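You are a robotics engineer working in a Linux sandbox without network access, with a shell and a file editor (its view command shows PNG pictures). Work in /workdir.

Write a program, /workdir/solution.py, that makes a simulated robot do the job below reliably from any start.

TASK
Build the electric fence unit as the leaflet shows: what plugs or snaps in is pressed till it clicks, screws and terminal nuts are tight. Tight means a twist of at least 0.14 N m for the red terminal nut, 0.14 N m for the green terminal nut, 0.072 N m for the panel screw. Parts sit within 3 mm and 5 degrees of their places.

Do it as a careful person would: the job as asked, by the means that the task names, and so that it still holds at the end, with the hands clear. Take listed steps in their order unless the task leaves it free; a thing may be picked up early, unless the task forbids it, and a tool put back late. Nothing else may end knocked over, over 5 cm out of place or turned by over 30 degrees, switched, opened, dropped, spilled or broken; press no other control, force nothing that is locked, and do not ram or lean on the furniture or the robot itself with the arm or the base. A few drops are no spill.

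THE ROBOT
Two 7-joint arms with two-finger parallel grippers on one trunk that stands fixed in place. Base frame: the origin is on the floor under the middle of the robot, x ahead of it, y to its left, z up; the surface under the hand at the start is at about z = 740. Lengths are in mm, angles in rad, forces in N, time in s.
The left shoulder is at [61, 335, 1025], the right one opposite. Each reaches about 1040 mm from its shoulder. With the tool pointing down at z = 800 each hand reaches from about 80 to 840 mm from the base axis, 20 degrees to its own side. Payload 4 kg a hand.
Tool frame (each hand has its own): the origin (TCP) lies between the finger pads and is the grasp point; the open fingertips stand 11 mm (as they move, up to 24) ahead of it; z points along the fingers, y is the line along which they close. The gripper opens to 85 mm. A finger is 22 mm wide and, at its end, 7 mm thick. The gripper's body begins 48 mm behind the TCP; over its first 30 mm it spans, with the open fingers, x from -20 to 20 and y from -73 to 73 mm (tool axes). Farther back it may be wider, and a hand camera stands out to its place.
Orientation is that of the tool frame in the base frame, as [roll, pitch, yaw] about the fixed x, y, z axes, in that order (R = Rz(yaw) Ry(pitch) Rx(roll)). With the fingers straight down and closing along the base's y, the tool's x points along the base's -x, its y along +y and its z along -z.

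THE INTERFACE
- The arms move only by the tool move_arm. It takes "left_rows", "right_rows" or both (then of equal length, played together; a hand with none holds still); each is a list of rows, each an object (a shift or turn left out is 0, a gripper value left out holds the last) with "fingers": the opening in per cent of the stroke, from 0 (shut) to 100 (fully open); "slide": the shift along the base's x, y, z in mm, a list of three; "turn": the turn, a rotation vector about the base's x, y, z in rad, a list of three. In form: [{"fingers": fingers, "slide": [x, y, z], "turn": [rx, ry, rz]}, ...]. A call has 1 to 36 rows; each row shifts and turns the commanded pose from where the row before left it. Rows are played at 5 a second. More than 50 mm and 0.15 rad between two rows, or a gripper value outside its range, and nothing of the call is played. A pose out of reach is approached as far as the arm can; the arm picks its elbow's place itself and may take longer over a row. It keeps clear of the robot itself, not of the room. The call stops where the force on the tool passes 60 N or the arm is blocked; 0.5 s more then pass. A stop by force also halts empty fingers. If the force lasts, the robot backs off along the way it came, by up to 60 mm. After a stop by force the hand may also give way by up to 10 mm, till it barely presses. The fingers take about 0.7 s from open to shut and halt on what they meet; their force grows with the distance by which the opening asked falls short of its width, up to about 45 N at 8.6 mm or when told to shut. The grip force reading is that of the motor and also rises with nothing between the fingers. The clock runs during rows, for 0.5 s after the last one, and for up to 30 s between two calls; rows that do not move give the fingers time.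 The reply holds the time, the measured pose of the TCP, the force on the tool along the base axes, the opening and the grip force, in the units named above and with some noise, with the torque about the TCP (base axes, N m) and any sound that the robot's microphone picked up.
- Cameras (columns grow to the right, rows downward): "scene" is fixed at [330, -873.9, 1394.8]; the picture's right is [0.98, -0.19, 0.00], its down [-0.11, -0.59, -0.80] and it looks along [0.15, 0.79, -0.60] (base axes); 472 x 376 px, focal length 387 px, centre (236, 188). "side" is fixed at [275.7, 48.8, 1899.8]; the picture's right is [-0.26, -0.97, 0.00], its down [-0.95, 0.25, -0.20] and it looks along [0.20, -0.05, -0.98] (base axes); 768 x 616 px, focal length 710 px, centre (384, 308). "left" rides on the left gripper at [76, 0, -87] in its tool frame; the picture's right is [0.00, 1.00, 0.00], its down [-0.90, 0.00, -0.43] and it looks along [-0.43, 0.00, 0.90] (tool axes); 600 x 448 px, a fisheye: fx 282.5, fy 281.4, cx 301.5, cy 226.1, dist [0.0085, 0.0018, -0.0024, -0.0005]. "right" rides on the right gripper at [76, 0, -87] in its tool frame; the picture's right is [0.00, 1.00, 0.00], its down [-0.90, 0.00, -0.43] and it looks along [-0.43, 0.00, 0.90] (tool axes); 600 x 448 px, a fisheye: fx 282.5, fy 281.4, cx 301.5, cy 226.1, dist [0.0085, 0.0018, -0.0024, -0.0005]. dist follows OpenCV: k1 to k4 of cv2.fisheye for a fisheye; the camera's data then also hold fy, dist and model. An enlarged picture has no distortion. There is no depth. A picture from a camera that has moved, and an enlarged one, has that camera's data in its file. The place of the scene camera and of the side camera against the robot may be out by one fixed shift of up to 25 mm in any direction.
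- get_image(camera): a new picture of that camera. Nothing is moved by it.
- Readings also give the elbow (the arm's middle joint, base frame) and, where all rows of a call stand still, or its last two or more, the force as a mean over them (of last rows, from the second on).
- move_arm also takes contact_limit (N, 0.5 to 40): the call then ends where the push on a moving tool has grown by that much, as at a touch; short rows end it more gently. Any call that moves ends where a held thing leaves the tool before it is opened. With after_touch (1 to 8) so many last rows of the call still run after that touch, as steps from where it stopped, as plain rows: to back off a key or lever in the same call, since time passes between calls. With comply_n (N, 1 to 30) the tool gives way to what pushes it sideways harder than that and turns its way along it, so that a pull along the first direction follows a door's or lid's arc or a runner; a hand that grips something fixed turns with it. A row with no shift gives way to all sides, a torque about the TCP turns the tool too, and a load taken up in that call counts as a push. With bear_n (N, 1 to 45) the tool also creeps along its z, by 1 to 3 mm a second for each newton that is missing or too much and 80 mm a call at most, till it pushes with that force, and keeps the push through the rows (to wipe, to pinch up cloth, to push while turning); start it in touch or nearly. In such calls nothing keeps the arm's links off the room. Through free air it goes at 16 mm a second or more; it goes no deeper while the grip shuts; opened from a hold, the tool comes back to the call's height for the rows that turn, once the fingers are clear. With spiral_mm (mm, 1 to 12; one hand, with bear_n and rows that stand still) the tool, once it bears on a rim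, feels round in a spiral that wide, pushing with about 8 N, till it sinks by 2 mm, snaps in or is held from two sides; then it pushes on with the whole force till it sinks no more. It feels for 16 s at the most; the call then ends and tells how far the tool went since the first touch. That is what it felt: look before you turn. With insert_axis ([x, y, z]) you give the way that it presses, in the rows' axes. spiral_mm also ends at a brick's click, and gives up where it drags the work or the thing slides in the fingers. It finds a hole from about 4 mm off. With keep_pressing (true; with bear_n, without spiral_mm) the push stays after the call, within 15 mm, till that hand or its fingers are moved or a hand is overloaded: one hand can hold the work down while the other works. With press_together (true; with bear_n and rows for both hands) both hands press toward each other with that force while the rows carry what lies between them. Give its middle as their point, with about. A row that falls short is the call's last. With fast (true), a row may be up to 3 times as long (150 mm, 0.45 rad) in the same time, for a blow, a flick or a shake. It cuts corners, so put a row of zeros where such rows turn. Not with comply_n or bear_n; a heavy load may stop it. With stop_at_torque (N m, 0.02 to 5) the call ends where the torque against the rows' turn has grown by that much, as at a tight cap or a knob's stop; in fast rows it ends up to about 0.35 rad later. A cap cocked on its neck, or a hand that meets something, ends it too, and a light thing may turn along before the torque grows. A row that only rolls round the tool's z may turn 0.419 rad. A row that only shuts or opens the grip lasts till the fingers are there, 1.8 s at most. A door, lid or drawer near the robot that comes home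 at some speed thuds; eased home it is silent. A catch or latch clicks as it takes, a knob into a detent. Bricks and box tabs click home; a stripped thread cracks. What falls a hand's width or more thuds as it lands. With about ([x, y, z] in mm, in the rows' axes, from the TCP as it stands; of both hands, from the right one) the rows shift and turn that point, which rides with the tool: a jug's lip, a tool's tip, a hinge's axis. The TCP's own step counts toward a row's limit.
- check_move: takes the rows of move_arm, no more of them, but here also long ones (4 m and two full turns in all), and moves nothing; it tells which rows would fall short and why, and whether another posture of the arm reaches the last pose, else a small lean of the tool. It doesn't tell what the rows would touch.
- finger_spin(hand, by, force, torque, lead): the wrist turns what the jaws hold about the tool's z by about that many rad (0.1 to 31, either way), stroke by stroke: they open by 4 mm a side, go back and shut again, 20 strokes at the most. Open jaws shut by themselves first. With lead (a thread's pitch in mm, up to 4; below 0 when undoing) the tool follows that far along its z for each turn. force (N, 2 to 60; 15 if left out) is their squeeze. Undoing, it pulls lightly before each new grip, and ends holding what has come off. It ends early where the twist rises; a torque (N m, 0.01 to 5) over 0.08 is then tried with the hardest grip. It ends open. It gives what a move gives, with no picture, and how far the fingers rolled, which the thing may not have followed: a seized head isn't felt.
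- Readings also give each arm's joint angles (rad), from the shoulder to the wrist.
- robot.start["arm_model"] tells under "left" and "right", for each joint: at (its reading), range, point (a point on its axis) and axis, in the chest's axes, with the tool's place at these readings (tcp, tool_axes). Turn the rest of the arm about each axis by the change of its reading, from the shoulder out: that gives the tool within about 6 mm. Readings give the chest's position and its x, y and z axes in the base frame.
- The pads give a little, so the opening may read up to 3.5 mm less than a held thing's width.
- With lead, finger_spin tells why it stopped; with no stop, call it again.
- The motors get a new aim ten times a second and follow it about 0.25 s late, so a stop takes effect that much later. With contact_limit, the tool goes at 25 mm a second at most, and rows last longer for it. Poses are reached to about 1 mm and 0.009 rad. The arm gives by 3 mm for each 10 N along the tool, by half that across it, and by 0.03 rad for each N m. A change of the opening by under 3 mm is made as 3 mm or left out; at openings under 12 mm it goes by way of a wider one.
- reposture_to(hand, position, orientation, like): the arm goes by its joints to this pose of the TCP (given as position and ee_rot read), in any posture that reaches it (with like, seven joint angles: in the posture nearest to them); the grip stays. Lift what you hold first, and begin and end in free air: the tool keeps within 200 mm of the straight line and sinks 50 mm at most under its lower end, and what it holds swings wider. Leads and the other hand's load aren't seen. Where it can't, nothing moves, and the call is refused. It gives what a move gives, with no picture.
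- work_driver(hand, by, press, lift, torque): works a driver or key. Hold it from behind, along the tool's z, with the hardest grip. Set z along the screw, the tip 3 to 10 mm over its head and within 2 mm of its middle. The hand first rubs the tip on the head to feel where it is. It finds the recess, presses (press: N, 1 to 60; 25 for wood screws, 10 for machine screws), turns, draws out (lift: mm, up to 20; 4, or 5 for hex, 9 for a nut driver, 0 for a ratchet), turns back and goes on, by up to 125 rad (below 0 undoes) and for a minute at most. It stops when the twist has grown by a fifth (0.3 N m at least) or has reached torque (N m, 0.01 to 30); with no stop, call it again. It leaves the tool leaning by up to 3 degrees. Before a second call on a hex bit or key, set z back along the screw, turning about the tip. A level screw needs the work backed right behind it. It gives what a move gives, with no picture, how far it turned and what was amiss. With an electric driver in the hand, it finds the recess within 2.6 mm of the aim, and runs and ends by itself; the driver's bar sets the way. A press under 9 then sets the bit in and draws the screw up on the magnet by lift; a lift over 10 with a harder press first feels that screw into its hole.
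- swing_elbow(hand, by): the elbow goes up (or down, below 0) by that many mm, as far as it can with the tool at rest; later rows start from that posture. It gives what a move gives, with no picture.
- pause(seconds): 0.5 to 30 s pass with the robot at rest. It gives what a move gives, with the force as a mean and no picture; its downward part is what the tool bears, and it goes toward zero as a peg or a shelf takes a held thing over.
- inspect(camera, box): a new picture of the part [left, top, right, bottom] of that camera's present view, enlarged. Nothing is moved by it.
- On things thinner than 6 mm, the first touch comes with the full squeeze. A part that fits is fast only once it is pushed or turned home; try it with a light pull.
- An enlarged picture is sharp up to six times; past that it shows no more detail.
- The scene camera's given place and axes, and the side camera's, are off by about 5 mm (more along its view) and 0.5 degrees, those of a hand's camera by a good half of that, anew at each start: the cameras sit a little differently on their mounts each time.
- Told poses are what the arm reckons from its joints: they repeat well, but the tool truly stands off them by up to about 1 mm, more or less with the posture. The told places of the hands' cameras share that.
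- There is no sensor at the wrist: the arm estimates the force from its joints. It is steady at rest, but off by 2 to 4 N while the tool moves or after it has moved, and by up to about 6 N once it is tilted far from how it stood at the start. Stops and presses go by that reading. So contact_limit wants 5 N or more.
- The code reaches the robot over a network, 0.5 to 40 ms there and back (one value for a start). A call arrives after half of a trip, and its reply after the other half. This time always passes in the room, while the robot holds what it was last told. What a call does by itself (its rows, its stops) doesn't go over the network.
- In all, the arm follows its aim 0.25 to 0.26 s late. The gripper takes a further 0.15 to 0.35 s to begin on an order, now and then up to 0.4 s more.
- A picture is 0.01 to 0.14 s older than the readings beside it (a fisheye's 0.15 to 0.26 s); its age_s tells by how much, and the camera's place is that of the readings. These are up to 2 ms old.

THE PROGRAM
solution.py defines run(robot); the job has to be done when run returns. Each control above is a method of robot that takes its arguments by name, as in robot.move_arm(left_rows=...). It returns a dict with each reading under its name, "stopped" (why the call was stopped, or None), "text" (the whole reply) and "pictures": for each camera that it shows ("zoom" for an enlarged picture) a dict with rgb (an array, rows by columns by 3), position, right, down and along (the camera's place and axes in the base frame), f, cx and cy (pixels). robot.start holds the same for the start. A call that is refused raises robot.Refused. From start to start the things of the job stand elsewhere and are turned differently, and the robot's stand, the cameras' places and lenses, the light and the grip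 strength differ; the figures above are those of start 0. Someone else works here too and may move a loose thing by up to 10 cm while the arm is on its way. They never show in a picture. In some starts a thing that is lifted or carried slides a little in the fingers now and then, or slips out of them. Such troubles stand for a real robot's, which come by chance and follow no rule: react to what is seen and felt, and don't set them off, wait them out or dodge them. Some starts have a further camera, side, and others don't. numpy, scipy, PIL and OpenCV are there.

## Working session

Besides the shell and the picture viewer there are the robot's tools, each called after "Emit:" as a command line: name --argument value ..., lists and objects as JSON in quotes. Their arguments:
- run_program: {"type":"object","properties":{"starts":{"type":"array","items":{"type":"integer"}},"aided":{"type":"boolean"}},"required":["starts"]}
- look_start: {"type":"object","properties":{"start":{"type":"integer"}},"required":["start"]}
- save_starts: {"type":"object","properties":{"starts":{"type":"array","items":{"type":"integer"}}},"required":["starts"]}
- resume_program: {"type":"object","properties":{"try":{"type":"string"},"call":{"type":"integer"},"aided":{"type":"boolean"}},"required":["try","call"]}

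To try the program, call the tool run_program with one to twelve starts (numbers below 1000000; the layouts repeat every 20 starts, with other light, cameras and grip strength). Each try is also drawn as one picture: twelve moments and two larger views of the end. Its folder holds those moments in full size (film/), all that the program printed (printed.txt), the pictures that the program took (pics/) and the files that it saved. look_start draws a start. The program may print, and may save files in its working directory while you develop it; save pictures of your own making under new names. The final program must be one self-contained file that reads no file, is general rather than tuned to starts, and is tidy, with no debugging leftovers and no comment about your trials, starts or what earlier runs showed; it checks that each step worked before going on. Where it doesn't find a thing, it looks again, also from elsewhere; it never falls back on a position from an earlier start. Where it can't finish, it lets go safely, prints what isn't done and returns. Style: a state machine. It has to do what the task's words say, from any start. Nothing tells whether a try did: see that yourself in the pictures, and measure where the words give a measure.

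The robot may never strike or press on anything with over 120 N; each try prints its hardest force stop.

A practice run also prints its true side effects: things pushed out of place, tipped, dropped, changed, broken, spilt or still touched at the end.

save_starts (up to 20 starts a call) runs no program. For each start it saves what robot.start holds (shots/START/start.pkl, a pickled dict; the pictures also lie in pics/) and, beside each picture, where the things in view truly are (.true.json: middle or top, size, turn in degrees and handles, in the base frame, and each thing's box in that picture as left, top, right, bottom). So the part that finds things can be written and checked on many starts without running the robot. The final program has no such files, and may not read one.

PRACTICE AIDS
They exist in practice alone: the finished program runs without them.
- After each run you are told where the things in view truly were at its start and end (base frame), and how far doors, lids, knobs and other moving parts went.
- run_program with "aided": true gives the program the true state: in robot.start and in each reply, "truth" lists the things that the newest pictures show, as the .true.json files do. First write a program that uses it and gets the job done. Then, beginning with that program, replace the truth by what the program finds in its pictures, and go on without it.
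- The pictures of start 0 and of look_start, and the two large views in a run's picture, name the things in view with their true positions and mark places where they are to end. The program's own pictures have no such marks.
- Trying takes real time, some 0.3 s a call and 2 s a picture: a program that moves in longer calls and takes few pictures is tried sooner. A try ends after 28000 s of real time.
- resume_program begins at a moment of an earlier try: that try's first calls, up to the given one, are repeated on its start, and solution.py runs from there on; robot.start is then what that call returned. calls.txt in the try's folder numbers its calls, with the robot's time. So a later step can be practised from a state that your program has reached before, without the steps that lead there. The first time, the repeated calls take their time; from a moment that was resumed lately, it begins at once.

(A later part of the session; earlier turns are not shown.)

```bash
cd /workdir; cat dev/y3.py; cat dev/ed.py; cat src/s70_plan.py
```

```text
def run(robot):
    class R:
        def __init__(s): s.start = dict(robot.start); s.start.setdefault('arm_model', {n: {'point': [None, np.array([61, 335 * k, 0.])]} for n, k in (('left', 1), ('right', -1))})
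        def __getattr__(s, k): return getattr(robot, k)
    np.set_printoptions(precision=1, suppress=True, sign=' ', floatmode='fixed')
    r = R(); L, Rh = Hand(r, 'left'), Hand(r, 'right')
    L.press(4, comply_n=2); L.grip(24); L.rise(120)
    relief = Bench().relief(); rng = np.random.default_rng(0)
    for h in (L, Rh):
        for x, y in ((650, 90), (500, -40), (600, 0), (480, 150)):
            for mode in (1, 2, 1, 2, 3, 3):
                home = tool_pose((x + rng.uniform(-3, 3), y * 1.0 + rng.uniform(-3, 3), 900), math.pi / 2 * h.side * -1 + 0 * math.pi)
                home = h.within_reach(home)
                h.fly(shifted(home, (rng.uniform(-1, 1), rng.uniform(-1, 1), 35)), relief)
                h.trim(home); pre = h.position - home[:3, 3]; mid = pre
                if mode == 2:
                    h.descend(shifted(home, 14 * UP), 0, 7); mid = h.position - home[:3, 3]
                if mode == 3:
                    h.descend(shifted(home, 12 * UP), 8, 7); mid = h.position - home[:3, 3]
                h.descend(shifted(home, 6 * UP), 14, 7)
                print(h.name, x, y, mode, 'pre', pre[:2], 'mid', mid, 'end', h.position - home[:3, 3])
        h.fly(tool_pose((330, 600 * h.side, TABLE + 300), h.bearing((330, 600 * h.side)) + math.pi), relief)
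def sub(f,a,b,n=1):
    f='/workdir/src/'+[x for x in __import__('os').listdir('/workdir/src') if x.startswith(f)][0] if f[0]=='s' and len(f)==3 else f
    s=open(f).read(); assert s.count(a)>=1,(f,a); assert n==0 or s.count(a)==1,(f,a,'many'); open(f,'w').write(s.replace(a,b))
# ----------------------------------------------------------------------------
# Choosing a hand and a grasp
# ----------------------------------------------------------------------------

TOP_PITCHES = (0, 6, -6, 12, -12, 20, -20, 30, -30, 40, -40)
SIDE_PITCHES = (180, *(sign * pitch for pitch in (35, 45, 55, 70, 90, 125, 135, 145) for sign in (1, -1)))
OPEN_TO_TAKE = 8.0
OPEN_TO_LEAVE = 5.0
STOPOVER_COST = 15.0
# Room beside the hand, room under it, and what it costs to have no more than that.
MARGINS = ((6, 3.0, 0.0), (3, 2.0, 1.5), (1, 1.0, 5.0))


def clearance_cost(relief, T, opening):
    """The cost of how near the hand, at pose T, comes to the things beside it; None where it hits them."""
    points, behind = gripper_points(opening)
    points = carry(T, points)
    for beside, under, cost in MARGINS:
        if relief.over(points - np.where(behind, under, 0.4)[:, None] * UP, beside) <= 0:
            return cost
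    return None


def opening_for(tool, width, more):
    """How far to open round a part; the further, the more the closing line slopes, as the hand comes straight down."""
    return min(width + more + 2 * round(15 * abs(tool[2, 1])), STROKE)


class Grasp:
    """The tool's pose in a part's frame, and the width between the pads. In a `rough` grasp the part
    may turn or slip between them."""

    def __init__(self, tool, width, cost, rough):
        self.tool, self.width, self.cost, self.rough = tool, width, cost, rough

    def fits(self, opening):
        return 2 < opening < self.width + 4 if self.rough else max(self.width - 4, 0.75 * self.width) < opening < self.width + 2.5

    def encloses(self, relief, T):
        """Whether something else stands between the fingertips when they hold the part at T."""
        tips = [(x, y, tip_length(self.width)) for x in (-11, 0, 11) for y in np.linspace(-self.width / 2, self.width / 2, 9)]
        return relief.over(carry(T @ self.tool, tips), 1) > 0

    def is_like(self, other):
        return np.allclose(self.tool[:3, :3], other.tool[:3, :3], atol=0.12) and np.allclose(self.tool[:3, 3], other.tool[:3, 3], atol=2.5)


def vary_grip(kind, grip, pitches, offsets, cost, lying=None):
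    """The grasps that a grip allows at which nothing but the pads touches the part. The grip is in the part's frame;
    or it is a rough one, in the frame in which the part has the pose `lying`."""
    rough = lying is not None
    frame = (inverse(lying) if rough else np.eye(4)) @ pose(grip.point)
    flips = (0, math.pi) if kind.symmetry == 1 or rough else (0,)
    for (rank, depth), pitch, offset, flip in itertools.product(enumerate(grip.depths), pitches, offsets, flips):
        tool = (frame @ flat_pose(0, 0, 0, grip.heading - math.pi / 2 + flip) @ pose(turn=(0, pitch * DEG, 0))
                @ POINTING_DOWN @ pose((offset, 0, depth - tip_length(grip.width))))
        gaps = [kind.model.gap(carry(tool, gripper_points(grip.width + more)[0])).min() for more in (3, OPEN_TO_TAKE)]
        if gaps[0] > 0.8 and gaps[1] > 1.5:
            yield Grasp(tool, grip.width, cost + 0.8 * rank + (offset / 5.5) ** 2, rough)


@functools.lru_cache(None)
def top_grasps(kind, thorough=False):
    """The usual grasps from above; or many more, for a part that stands in a tight place."""
    pitches, offsets = (range(-54, 55, 3), (0, 5, -5, 9, -9)) if thorough else (TOP_PITCHES, (0, 6, -6))
    return [grasp for choice, grip in enumerate(kind.grips) for grasp in vary_grip(kind, grip, pitches, offsets, 0.5 * choice + thorough)]


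def rough_grasps(kind, T):
    """Grasps from above, at any heading, for a part that lies anyhow at T: good enough to lift it out. The best
    ones close on it where it is narrow, and reach down to where it no longer widens."""
    points, middle, grasps = carry(T, kind.model.edge_points(2.0)), carry(T, kind.model.middle)[:2], []
    headings = np.arange(12) * math.pi / 12
    ways = np.stack([np.cos(headings), np.sin(headings)], 1)
    places = (points[:, :2] - middle) @ ways.T
    spans = np.ptp(places, axis=0)
    for rank, depth in enumerate(np.minimum(np.ptp(points[:, 2]) * np.array([0.8, 0.6, 0.4, 0.25]), (20, 14, 9, 6))):
        tips = points[:, 2].max() - depth
        for heading, way, span, upper in zip(headings, ways, spans, places[points[:, 2] > tips - 0.5].T):
            grip = Grip(heading, round(np.ptp(upper)), tips + 3, (3,), middle + way * (upper.min() + upper.max()) / 2)
            cost = 0.8 * rank + 10 * (1 - grip.width / span) + 8 * math.log(span / spans.min())
            if 3 < grip.width < STROKE - OPEN_TO_TAKE:
                grasps += vary_grip(kind, grip, range(-48, 49, 4), (0, 7, -7), cost, T)
    return grasps


@functools.lru_cache(None)
def side_grasps(kind):
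    """Grasps at the waist, across the way in which the part has fallen, by which it can be tipped up again.
    A thin part lies so low that slanting fingers reach it only with their corners."""
    depths, offsets, pitches = (7, 4, 2), (0, 4, -4, 7, -7), SIDE_PITCHES
    if kind.size.min() < 8:
        depths, offsets, pitches = (4, 1.4), (0, 9.6, -9.6), (*SIDE_PITCHES, 25, -25)
    grips = [Grip(heading + math.pi / 2, round(kind.size[int(heading == X)], 1), kind.waist, depths) for heading in kind.headings]
    return [grasp for grip in grips for grasp in vary_grip(kind, grip, pitches, offsets, 1)]


class Plan:
    """Which hand takes a part by which grasp, from which pose of it to which, for which step."""

    def __init__(self, hand, grasp, start, goal, step, cost):
        self.hand, self.grasp, self.start, self.goal, self.step, self.cost = hand, grasp, start, goal, step, cost

    def route(self):
        """The tool's way, roughly, from where it is now."""
        hand, poses = self.hand, []
        last, yaw = hand.pose, hand.yaw
        for T in (self.start @ self.grasp.tool, self.goal @ self.grasp.tool):
            above = hand.within_reach(shifted(T, 100 * UP))
            poses += hand.path(last, above, yaw, hand.winding(above))[::-1][::4][::-1] + [T, above]
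            last, yaw = above, hand.winding(above)
        return poses


def plans_between(starts, goals, step=None):
    """The plans that join two sets of holds, the best first."""
    plans = [Plan(*key, start, goals[key][1], step, key[1].cost + cost + goals[key][0])
             for key, (cost, start) in starts.items() if key in goals]
    return sorted(plans, key=lambda plan: plan.cost)


def cost_between(starts, goals):
    return min((key[1].cost + cost + goals[key][0] for key, (cost, _) in starts.items() if key in goals), default=math.inf)


class Planner:
    """Finds the ways to bring a loose part to its seat. `dislike` gives an added cost for a hand and a grasp."""

    def __init__(self, hands, bench, part, caution, dislike):
        self.hands, self.bench, self.part, self.kind, self.dislike = hands, bench, part, part.kind, dislike
        self.relief = bench.relief(part, caution)

    def holds(self, T, grasps, more=OPEN_TO_TAKE, lift=20.0, steepest=66.0, roll=0.1, turns=None):
        """The ways to hold the part at pose T and to raise it straight by `lift`: for each (hand, grasp)
        the cost and the pose, of those that are the same for this part, to take it by."""
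        found = {}
        for grasp, turn in itertools.product(grasps, turns or self.kind.turns):
            tool = T @ turn @ grasp.tool
            lean = math.acos(min(max(-tool[2, 2], -1), 1)) / DEG
            if abs(tool[2, 1]) > roll or lean > steepest:
                continue
            hands = [hand for hand in self.hands if hand.can_take(tool) and hand.can_take(shifted(tool, lift * UP))]
            cost = clearance_cost(self.relief, tool, opening_for(tool, grasp.width, more)) if hands else None
            for hand in hands if cost is not None else ():
                strain = (cost + lean / 14 * (1 + (lean / 50) ** 2) + 12 * abs(tool[2, 1])
                          + 0.08 * hand.twist(tool) ** 2 + (hand.stretch(tool) / REACH[1]) ** 8)
                if strain < found.get((hand, grasp), (math.inf,))[0]:
                    found[hand, grasp] = (strain, T @ turn)
        return found

    def takes(self, grasps, turns=None):
        """The ways to take the part from where it lies."""
        holds = self.holds(self.part.pose, grasps, roll=0.45 if self.part.askew else 0.1, turns=turns)
        return {key: (cost + self.dislike(*key), T) for key, (cost, T) in holds.items()
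                if not (self.part.askew and key[1].encloses(self.relief, T))}

    def seat_holds(self, step, grasps):
        """The ways to hold the part where it is let go over its seat."""
        found = {}
        for rank, height in enumerate(step.let_go):
            T = shifted(self.bench.pose_of(step.parent) @ step.seat, height * UP)
            holds = self.holds(T, grasps, 0 if step.narrow else OPEN_TO_LEAVE, step.hover - height + 5, step.steepest)
            for key, (cost, goal) in holds.items():
                if cost + 2.5 * rank < found.get(key, (math.inf,))[0]:
                    found[key] = (cost + 2.5 * rank, goal)
        return found

    def table_steps(self, holds, rests, most):
        """For some free places of the table that a hand of each set of holds reaches well, the best first:
        steps that set the part down there, resting and turned in various ways."""
        def awkwardness(spot, room):
            T = tool_pose((*spot, TABLE + 40))
            return (max(min(abs(hand.stretch(T) - 480) for hand in crew) for crew in crews)
                    + 0.2 * np.linalg.norm(spot - self.bench.housing[:2, 3]) - 3 * self.part.fallen * min(room, 90))

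        model, crews, tried = self.kind.model, [{hand for hand, _ in ways} for ways in holds], []
        poses = [flat_pose(0, 0, 0, yaw) @ rest for rest in rests for yaw in self.kind.yaws(rest, math.pi / 4)]
        poses = [shifted(T, carry(T, model.middle) * (-1, -1, 0)) for T in poses]
        outline = model.edge_points(6.0)
        spots = self.bench.free_spots(self.relief, self.kind.size[:2].min() / 2 + 25)
        for spot, _ in sorted(spots, key=lambda spot: awkwardness(*spot)):
            if len(tried) < most and all(np.linalg.norm(spot - other) > 60 for other in tried):
                seats = [shifted(T, (*spot, 0)) for T in poses]
                steps = [Step(self.kind, None, seat, 0, 25) for seat in seats if self.relief.over(carry(seat, outline), 12) <= 1]
                if steps:
                    tried.append(spot)
                    yield steps

    def stopovers(self, takes, seats, grasps):
        """Plans to free places of the table from which the part can go on to its seat, if need be by being
        tipped further up there. A part that has fallen may be laid on its side, too; a fuse stands only in its slot."""
        rests = [] if self.kind.stand else [flat_pose(0, 0, TABLE)]
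        rests += [rest for rest in self.kind.rests if self.part.fallen and abs(lean_of(rest) - math.pi / 2) < 0.3]
        slots = [Step(kind, None, T, 7, 25) for kind, T in self.bench.slots.items() if kind is self.kind and self.part.fallen]
        for steps in self.table_steps([takes, seats], rests, 6):
            steps += slots
            there = {step: self.holds(step.seat, grasps) for step in steps}
            to_go = {step: cost_between(there[step], seats) for step in steps}
            for _ in range(2):
                to_go = {step: min(to_go[step], *(STOPOVER_COST + cost_between(there[step], there[other]) + to_go[other] for other in steps))
                         for step in steps}
            plans = [plan for step in steps if to_go[step] < math.inf for plan in plans_between(takes, there[step], step)[:2]]
            yield from sorted(plans, key=lambda plan: plan.cost + to_go[plan.step])[:4]

    def to_seat(self, step, thorough):
        """The plans for a step, the best first: to the seat at one go, then by way of a stopover."""
        usual = top_grasps(self.kind) + (side_grasps(self.kind) if self.part.fallen else [])
        takes = self.takes(top_grasps(self.kind, True) if thorough else usual)
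        grasps = list(dict.fromkeys([*usual, *(grasp for _, grasp in takes)]))
        seats = self.seat_holds(step, grasps)
        #D note('  holds', len(takes), len(seats), len(plans_between(takes, seats, step)))
        yield from plans_between(takes, seats, step)[:8]
        if takes and seats:
            yield from self.stopovers(takes, seats, grasps)

    def aside(self, grasps, tumble):
        """Plans that take the part by a rough grasp to a free place, and set it down there as it lies; or tipped, to tumble."""
        takes = self.takes(grasps, self.kind.turns[:1])
        takes = {key: takes[key] for key in sorted(takes, key=lambda key: key[1].cost + takes[key][0])[:60]}
        #D note('  rough', len(grasps), len(takes))
        tips = [(k * math.pi / 4, 0.9) for k in range(8)] if tumble else [(0, 0)]
        rests = [shifted(tipped(self.kind.model, *tip, self.part.pose), (2 + 6 * tumble) * UP) for tip in tips]
        for steps in self.table_steps([takes], rests, 3) if takes else ():
            there = {step: self.holds(step.seat, {grasp for _, grasp in takes}, roll=0.3) for step in steps}
            plans = [plan for step in steps for plan in plans_between(takes, there[step], step)[:2]]
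            yield from sorted(plans, key=lambda plan: plan.cost)[:6]


def plans_for(hands, bench, part, step, dislike, bold, tumble):
    """All the plans for a step, in the order in which to try them. In a tight place they take less caution towards
    the things that cannot be made out, and none if `bold`. A part that has no way to its seat is first set aside."""
    planners = [Planner(hands, bench, part, caution, dislike) for caution in (1, 0.6, 0)[:2 + bold]]
    if not (part.askew and part.kind.headings):
        for planner in planners:
            yield from planner.to_seat(step, False)
            if planner is not planners[0] and not part.fallen:
                yield from planner.to_seat(step, True)
    grasps = rough_grasps(part.kind, part.pose)
    for tip, planner in itertools.product((True, False) if tumble else (False,), planners):
        yield from planner.aside(grasps, tip)


def slant_viewpoints(hands, relief, target, slant):
    """(hand, pose) pairs, the best first, from which a camera has a clear view of a point at about this slant."""
    found = []
    for distance, hand, twist in itertools.product((220, 280, 340), hands, np.arange(-7, 8) * 0.37):
        azimuth = hand.bearing(target) + twist
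        T = hand.viewpoint(target, distance, twist, (1.12 - slant) * np.array([-math.sin(azimuth), math.cos(azimuth), 0]), 0.42)
        way = unit(carry(T, hand.mount[:3, 3]) - target)
        if abs(math.asin(way[2]) - slant) < 0.36 * slant and hand.can_take(T):
            sight = target + way * np.arange(15, distance, 3)[:, None]
            if relief.over(sight, 6) < 0 and relief.over(carry(T, gripper_points(STROKE)[0]), 12) < -10:
                found.append((distance / 100 + abs(abs(twist) - 1.7) + hands.index(hand) * 3, hand, T))
    return [(hand, T) for _, hand, T in sorted(found, key=lambda option: option[0])]


def pushing_poses(hands, relief, point):
    """(hand, pose) pairs, the best first, at which the shut fingertips lie on a point and are clear of all else."""
    found = []
    for hand, twist in itertools.product(hands, np.arange(-10, 11) * 0.26):
        T = tool_pose(point + tip_length(0) * UP, hand.bearing(point) + math.pi + twist)
        T = hand.within_reach(T, point, (REACH[0], REACH[1] - 15))
        cost = clearance_cost(relief, shifted(T, 2 * UP), 0)
        if cost is not None and hand.can_take(T):
            found.append((cost + 20 * np.linalg.norm(yaw_and_lean(T)[1]) + 0.1 * twist ** 2 + hands.index(hand), hand, T))
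    return [(hand, T) for _, hand, T in sorted(found, key=lambda option: option[0])]
```

```bash
cd /workdir; cat src/s50_find.py; cat src/s00_head.py
```

```text
# ----------------------------------------------------------------------------
# Finding things in pictures
# ----------------------------------------------------------------------------

def render(view, model, T, samples=22, unhidden=False):
    """A grid of pixel places round a model, and the solid that each one shows (-1 for none)."""
    uv = view.project(carry(T, model.corners))
    step = (uv.max(0) - uv.min(0)).max() / samples
    grid = np.stack(np.meshgrid(*(np.arange(a - 3.5 * step, b + 4 * step, step) for a, b in zip(uv.min(0), uv.max(0)))), -1)
    back, ways = inverse(T), view.ray(grid.reshape(-1, 2))
    depth, solid = model.cast(carry(back, view.eye), ways @ back[:3, :3].T)
    shown = np.isfinite(depth)
    if unhidden:
        shown[shown] = view.open_to(view.eye + depth[shown, None] * ways[shown], -0.5)
    return grid, np.where(shown, solid, -1).reshape(grid.shape[:2])


def colour_match(view, model, grid, solid):
    """0 to 1: how far a rendered model has its colours in the picture."""
    colours = np.array([s.colour for s in model.solids] + ["any"])[solid]
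    patches = {colour: grid[colours == colour] for colour in set(colours.ravel()) - {"any"}}
    matches = [view.has_colour(colour, uv).mean() for colour, uv in patches.items()]
    return np.average(matches, weights=[math.sqrt(len(uv)) for uv in patches.values()]) if patches else 0.0


def agreement(view, model, grid, solid):
    """0 to 1: how far a rendered model has its colours in the picture, with bare ground round it."""
    inside = (solid >= 0).astype(np.uint8)
    ring = grid[cv2.dilate(inside, np.ones((7, 7))) > cv2.dilate(inside, np.ones((3, 3)))]
    colours = {model.solids[k].colour for k in np.unique(solid[solid >= 0])} - {"any"}
    alike = np.any([view.has_colour(colour, ring) for colour in colours], 0)
    apart = np.where(view.has_colour("ground", ring), 1, 0.5 * ~alike).mean() if colours else 0.0
    return colour_match(view, model, grid, solid) * (0.2 + 0.8 * apart)


def clear_views(views, model, T, most=3):
    """The views that show the model best: unhidden, near and from above."""
    corners = carry(T, model.corners[::max(len(model.corners) // 24, 1)])
    centre = carry(T, model.middle)
    rated = [(view.open_to(corners).mean(), view) for view in views]
    best = max([share for share, _ in rated] + [0.5])
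    shown = [view for share, view in rated if share >= best - 0.15]
    return sorted(shown, key=lambda view: view.mm_per_pixel(centre) / unit(view.eye - centre)[2])[:most]


def likeness(views, model, T, spread, reach_mm):
    """Moves a model to the edges in the views. Gives its pose, and from 0 to 1 how like it they look there."""
    T, share = fit_pose(views, model, T, spread, reach_mm)
    return T, math.sqrt(share) * np.mean([agreement(view, model, *render(view, model, T)) for view in views])


def examine(views, kind, T, slack=4.0):
    """Fits a part that lies about at T. Gives its pose and a score from 0 to 1."""
    views = clear_views(views, kind.model, T)
    if not views:
        return T, 0.0
    spin = 0.2 if len(kind.yaws(T, 1)) > 1 else 0
    tilt = 0.004 if lean_of(T) < 0.03 or len(views) < 2 else 0.02
    T = search_pose(views, kind.model, T, (slack, slack, 0, spin))
    return likeness(views, kind.model, T, (3, 3, 0.7, tilt, tilt, spin), 1.0)


def blobs(view, mask):
    """The middle and the pixels of each separate patch of a mask that lies wholly in the view."""
    mask = cv2.morphologyEx(mask.astype(np.uint8), cv2.MORPH_OPEN, np.ones((3, 3)))
    mask = cv2.morphologyEx(mask, cv2.MORPH_CLOSE, np.ones((3, 3)))
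    count, labels, stats, middles = cv2.connectedComponentsWithStats(mask)
    for k in range(1, count):
        x, y, width, height, area = stats[k]
        if area >= 20 and view.lens.shows(np.array([(x, y), (x + width, y + height)]), 1).all():
            yield middles[k], np.argwhere(labels[y:y + height, x:x + width] == k)[:, ::-1] + (x, y)


def leads(view, kinds):
    """(kind, middle) for the patches that have about a kind's size and colours: of what is not ground,
    of what is neither ground nor white, and of what has the kind's own colours."""
    things = [*blobs(view, ~view.mask("ground")), *blobs(view, ~view.mask("ground", "white"))]
    for kind in kinds:
        small, medium, large = np.sort(kind.size)
        coloured = view.mask(*kind.colours)
        for middle, pixels in [*things, *blobs(view, coloured)]:
            area = len(pixels) * view.mm_per_pixel(view.on_level(middle, TABLE + 15)) ** 2
            if 0.3 * small * medium < area < 2.4 * medium * large and coloured[view.index(pixels)].mean() > 0.5:
                yield kind, middle


def guess_poses(view, kind, middle, rest):
    """(score, pose) for each turn of a part that rests in a given way, as it would explain a blob; the best first."""
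    guesses = []
    for yaw in kind.yaws(rest, math.pi / 8):
        T = flat_pose(0, 0, 0, yaw) @ rest
        centre = carry(T, kind.model.middle)
        T = shifted(T, view.on_level(middle, centre[2]) - centre)
        grid, solid = render(view, kind.model, T, 14)
        off = middle - grid[solid >= 0].mean(0)
        guesses.append((agreement(view, kind.model, grid + off, solid),
                        shifted(T, view.on_level(middle + off, centre[2]) - view.on_level(middle, centre[2]))))
    return sorted(guesses, key=lambda guess: -guess[0])


def settle(views, kind, T):
    """Tries all the ways in which a part that is about at T may rest. Gives the pose that accounts for
    the most edges, and its score. As the arm's postures disagree a little, each view is also heard alone."""
    grid, solid = render(views[0], kind.model, T)
    best = (0.0, T, 0.0)
    for rest in kind.rests:
        for _, guess in guess_poses(views[0], kind, grid[solid >= 0].mean(0), rest)[:4]:
            found, together = examine(views, kind, guess, 6.0)
            alone = [likeness([view], kind.model, found, (0.8, 0.8, 0.8, 0.005, 0.005, 0.005), 1.5)[1]
                     for view in clear_views(views, kind.model, found)]
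            score = (together + np.mean(alone or 0)) / 2
            edges = sum(Outline(view, kind.model, found).expected for view in views)
            hovering = abs(carry(found, kind.model.corners)[:, 2].min() - carry(rest, kind.model.corners)[:, 2].min())
            worth = score * edges ** 0.25 * math.exp(-max(hovering - 1.5, 0) / 5)
            #D note('    rest', round(lean_of(rest) / DEG), 'score', round(score, 2), 'edges', edges, 'z', round(hovering, 1), 'worth', round(worth, 2))
            best = max(best, (worth, found, score), key=lambda fit: fit[0])
    return best[1:]


def disentangle(views, kind, T):
    """Tries all attitudes for a part that is about at T and may lie askew on other things.
    Gives the pose that accounts for the most edges, and its score."""
    model, slack, fits = kind.model, 4 + kind.size.mean() / 4, []
    grid, solid = render(views[0], model, T)
    for attitude in kind.attitudes():
        rest = shifted(attitude, (carry(T, model.middle) - carry(attitude, model.middle)) * UP)
        for _, guess in guess_poses(views[0], kind, grid[solid >= 0].mean(0), rest)[:4]:
            guess = search_pose(views, model, guess, (slack, slack, slack, 0.2))
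            found, share = fit_pose(views, model, guess, (3, 3, 3, 0.15, 0.15, 0.2), slack / 3)
            score = share * np.mean([colour_match(view, model, *render(view, model, found, unhidden=True)) for view in views])
            fits.append((score * sum(Outline(view, model, found).expected for view in views) ** 0.5, found, score))
    #D note('    askew', *(f'{lean_of(T) / DEG:.0f}:{w:.1f}/{s:.2f}' for w, T, s in sorted(fits, key=lambda fit: -fit[0])[:12:2]))
    return max(fits, key=lambda fit: fit[0])[1:]


def sightings(views, kinds, fallen):
    """(score, kind, pose) for all that looks like one of the kinds, standing, or also fallen over."""
    found, tried = [], []
    steepest_first = sorted(((view, *lead) for view in views for lead in leads(view, kinds)), key=lambda lead: lead[0].ray(lead[2])[2])
    for view, kind, middle in steepest_first:
        place = view.on_level(middle, TABLE + 15)
        earlier = [(seen, at, score) for other, seen, at, score in tried if other is kind and np.linalg.norm(at - place) < 20]
        if len(earlier) >= 5 or any(score > 0.65 or (seen is view and np.linalg.norm(at - place) < 1.5) for seen, at, score in earlier):
            continue
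        score, T = max((guess_poses(view, kind, middle, rest)[0] for rest in kind.rests[:None if fallen else 1]),
                       key=lambda guess: guess[0])
        if score > 0.4:
            T, score = examine(views, kind, T)
            found.append((score, kind, T))
        tried.append((kind, view, place, score))
    return found


def white_rectangles(views, size, z, most=4):
    """Poses, on the table, of the places that look like a white rectangle of this size at height z."""
    cell = 4.0
    points = np.stack(np.meshgrid(np.arange(100, 1100, cell), np.arange(-800, 800, cell), [z], indexing="ij"), -1)[:, :, 0]
    white, seen = np.zeros((2, *points.shape[:2]), np.float32)
    for view in views:
        shown = view.open_to(points.reshape(-1, 3)).reshape(seen.shape)
        white[shown] += view.has_colour("metal", view.project(points[shown])) - 0.5
        seen += shown
    white /= np.maximum(seen, 1)
    a, b = np.meshgrid(*[np.arange(-45, 46) * cell] * 2, indexing="ij")
    yaws = np.arange(0, math.pi, math.pi / 24)
    response = []
    for yaw in yaws:
        out = np.maximum(np.abs(a * math.cos(yaw) + b * math.sin(yaw)) - size[0] / 2,
                         np.abs(b * math.cos(yaw) - a * math.sin(yaw)) - size[1] / 2)
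        inner, outer = out < 0, (out >= 0) & (out < 24)
        response.append(cv2.filter2D(white, -1, inner / inner.sum() - outer / outer.sum()))
    response = np.array(response)
    for _ in range(most):
        k, i, j = np.unravel_index(response.argmax(), response.shape)
        yield flat_pose(*points[i, j, :2], TABLE, yaws[k])
        response[:, max(i - 15, 0):i + 15, max(j - 15, 0):j + 15] = -1


def find_white_box(views, model, size, z):
    """The pose of the housing or the panel, and the share of its edges that shows there."""
    best = (None, 0.0)
    for guess in white_rectangles(views, size, TABLE + z):
        for T in (guess, guess @ flat_pose(0, 0, 0, math.pi)):
            chosen = clear_views(views, model, T)
            if chosen:
                T = search_pose(chosen, model, T, (20, 20, 0, 0.15))
                T, share = fit_pose(chosen, model, T, (4, 4, 4, 0.01, 0.01, 0.02), 3.0)
                shown = np.any([view.open_to(carry(T, rectangle(*size, z))) for view in views], 0).mean()
                best = max(best, (T, share * shown), key=lambda fit: fit[1])
    return best


def calibrate(views, housing):
    """The housing's pose and the camera's mount that make one hand's views of the housing agree,
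    and by how many mm the views still differ."""
    rim, mount = pose((0, 0, RIM)), NOMINAL_MOUNT
    for span in ((14, 14, 12, 0.05), (3, 3, 3, 0.01)):
        seen = []
        for view in views:
            view.camera = view.tool @ mount
            T = search_pose([view], HOUSING.model, housing, span)
            T, _ = fit_pose([view], HOUSING.model, T, (5, 5, 5, 0.02, 0.02, 0.02))
            seen.append(inverse(view.camera) @ T @ rim)

        def unpack(x):
            return flat_pose(x[0], x[1], TABLE + x[2], x[3]), NOMINAL_MOUNT @ pose(x[4:7], x[7:])

        def misses(x):
            T, mount = unpack(x)
            found = [view.tool @ mount @ one for view, one in zip(views, seen)]
            apart = [np.r_[(F - T @ rim)[:3, 3] / 0.4, turn_between(T, F) / 0.002] for F in found]
            return np.r_[np.ravel(apart), x[2] / 0.5, x[4:] / (2, 2, 4, 0.004, 0.004, 0.004)]

        fit = least_squares(misses, np.r_[housing[:2, 3], 0, yaw_of(housing), np.zeros(6)], loss="soft_l1", f_scale=2)
        housing, mount = unpack(fit.x)
    return housing, mount, 0.4 * np.abs(fit.fun[:-7].reshape(-1, 6)[:, :3]).max()


def blade_evidence(view, T):
    """How much better a relay's blade fits a view's edges at pose T than a quarter turn from it."""
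    view = view.behind([(RELAY_BODY, T)])
    totals = []
    for turn in (0, math.pi / 2):
        outline = Outline(view, RELAY_BLADE, T @ flat_pose(0, 0, 0, turn), 2.0, 0.5)
        places = outline.uv[:, None] + np.linspace(-0.4, 0.4, 5)[:, None] / outline.scale * outline.normals[:, None]
        contrast = view.contrast(places, outline.normals[:, None], 1.0).max(1)
        totals.append((contrast / (contrast + 10) - 0.3).sum() * 2 * outline.scale)
    return totals[0] - totals[1]


def fit_in_hand(view, kind, T):
    """The pose of a held part that is thought to be at T, and the share of its edges that shows there. Between
    the pads it can slide and swivel. One camera tells little of how far off a small part is, so that is weighed
    against where it was gripped, and where its weight would have drawn it."""
    model, pads = kind.model, view.tool[:3, [2, 0, 1]]
    fits = [fit_pose([view], model, search_pose([view], model, T, span, pads), (2, 2, 1, 0.02, 0.015, swivel), axes=pads)
            for span, swivel in (((1.5, 3, 1.5, 0), 0.02), ((10, 7, 0, 0.2), 0.05))]
    found, share = fits[int(fits[1][1] > fits[0][1] + 0.07)]
    middle = carry(found, model.middle)
    blur = 0.2 * np.linalg.norm(middle - view.eye) / np.sort(kind.size)[1]
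    farther = np.linspace(-8, 8, 161)[:, None] * unit(middle - view.eye)
    slide = middle + farther - carry(T, model.middle)
    aside, down = np.linalg.norm(slide[:, :2], axis=1), slide[:, 2]
    doubt = ((farther ** 2).sum(1) / blur ** 2 + np.minimum((aside / 0.9) ** 2, 7 + (aside / 4) ** 2)
             + np.minimum((down / 0.6) ** 2, 5 + (down / 5) ** 2))
    #D note('  in hand', slide[doubt.argmin()], 'raw', round(slide[80, 2], 1), turn_between(T, found) / DEG, round(fits[0][1], 2), round(fits[1][1], 2))
    return shifted(found, farther[doubt.argmin()]), share
import copy
import functools
import itertools
import math
import re

import cv2
import numpy as np
from scipy import ndimage
from scipy.optimize import least_squares
from scipy.spatial import ConvexHull
from scipy.spatial.transform import Rotation
```

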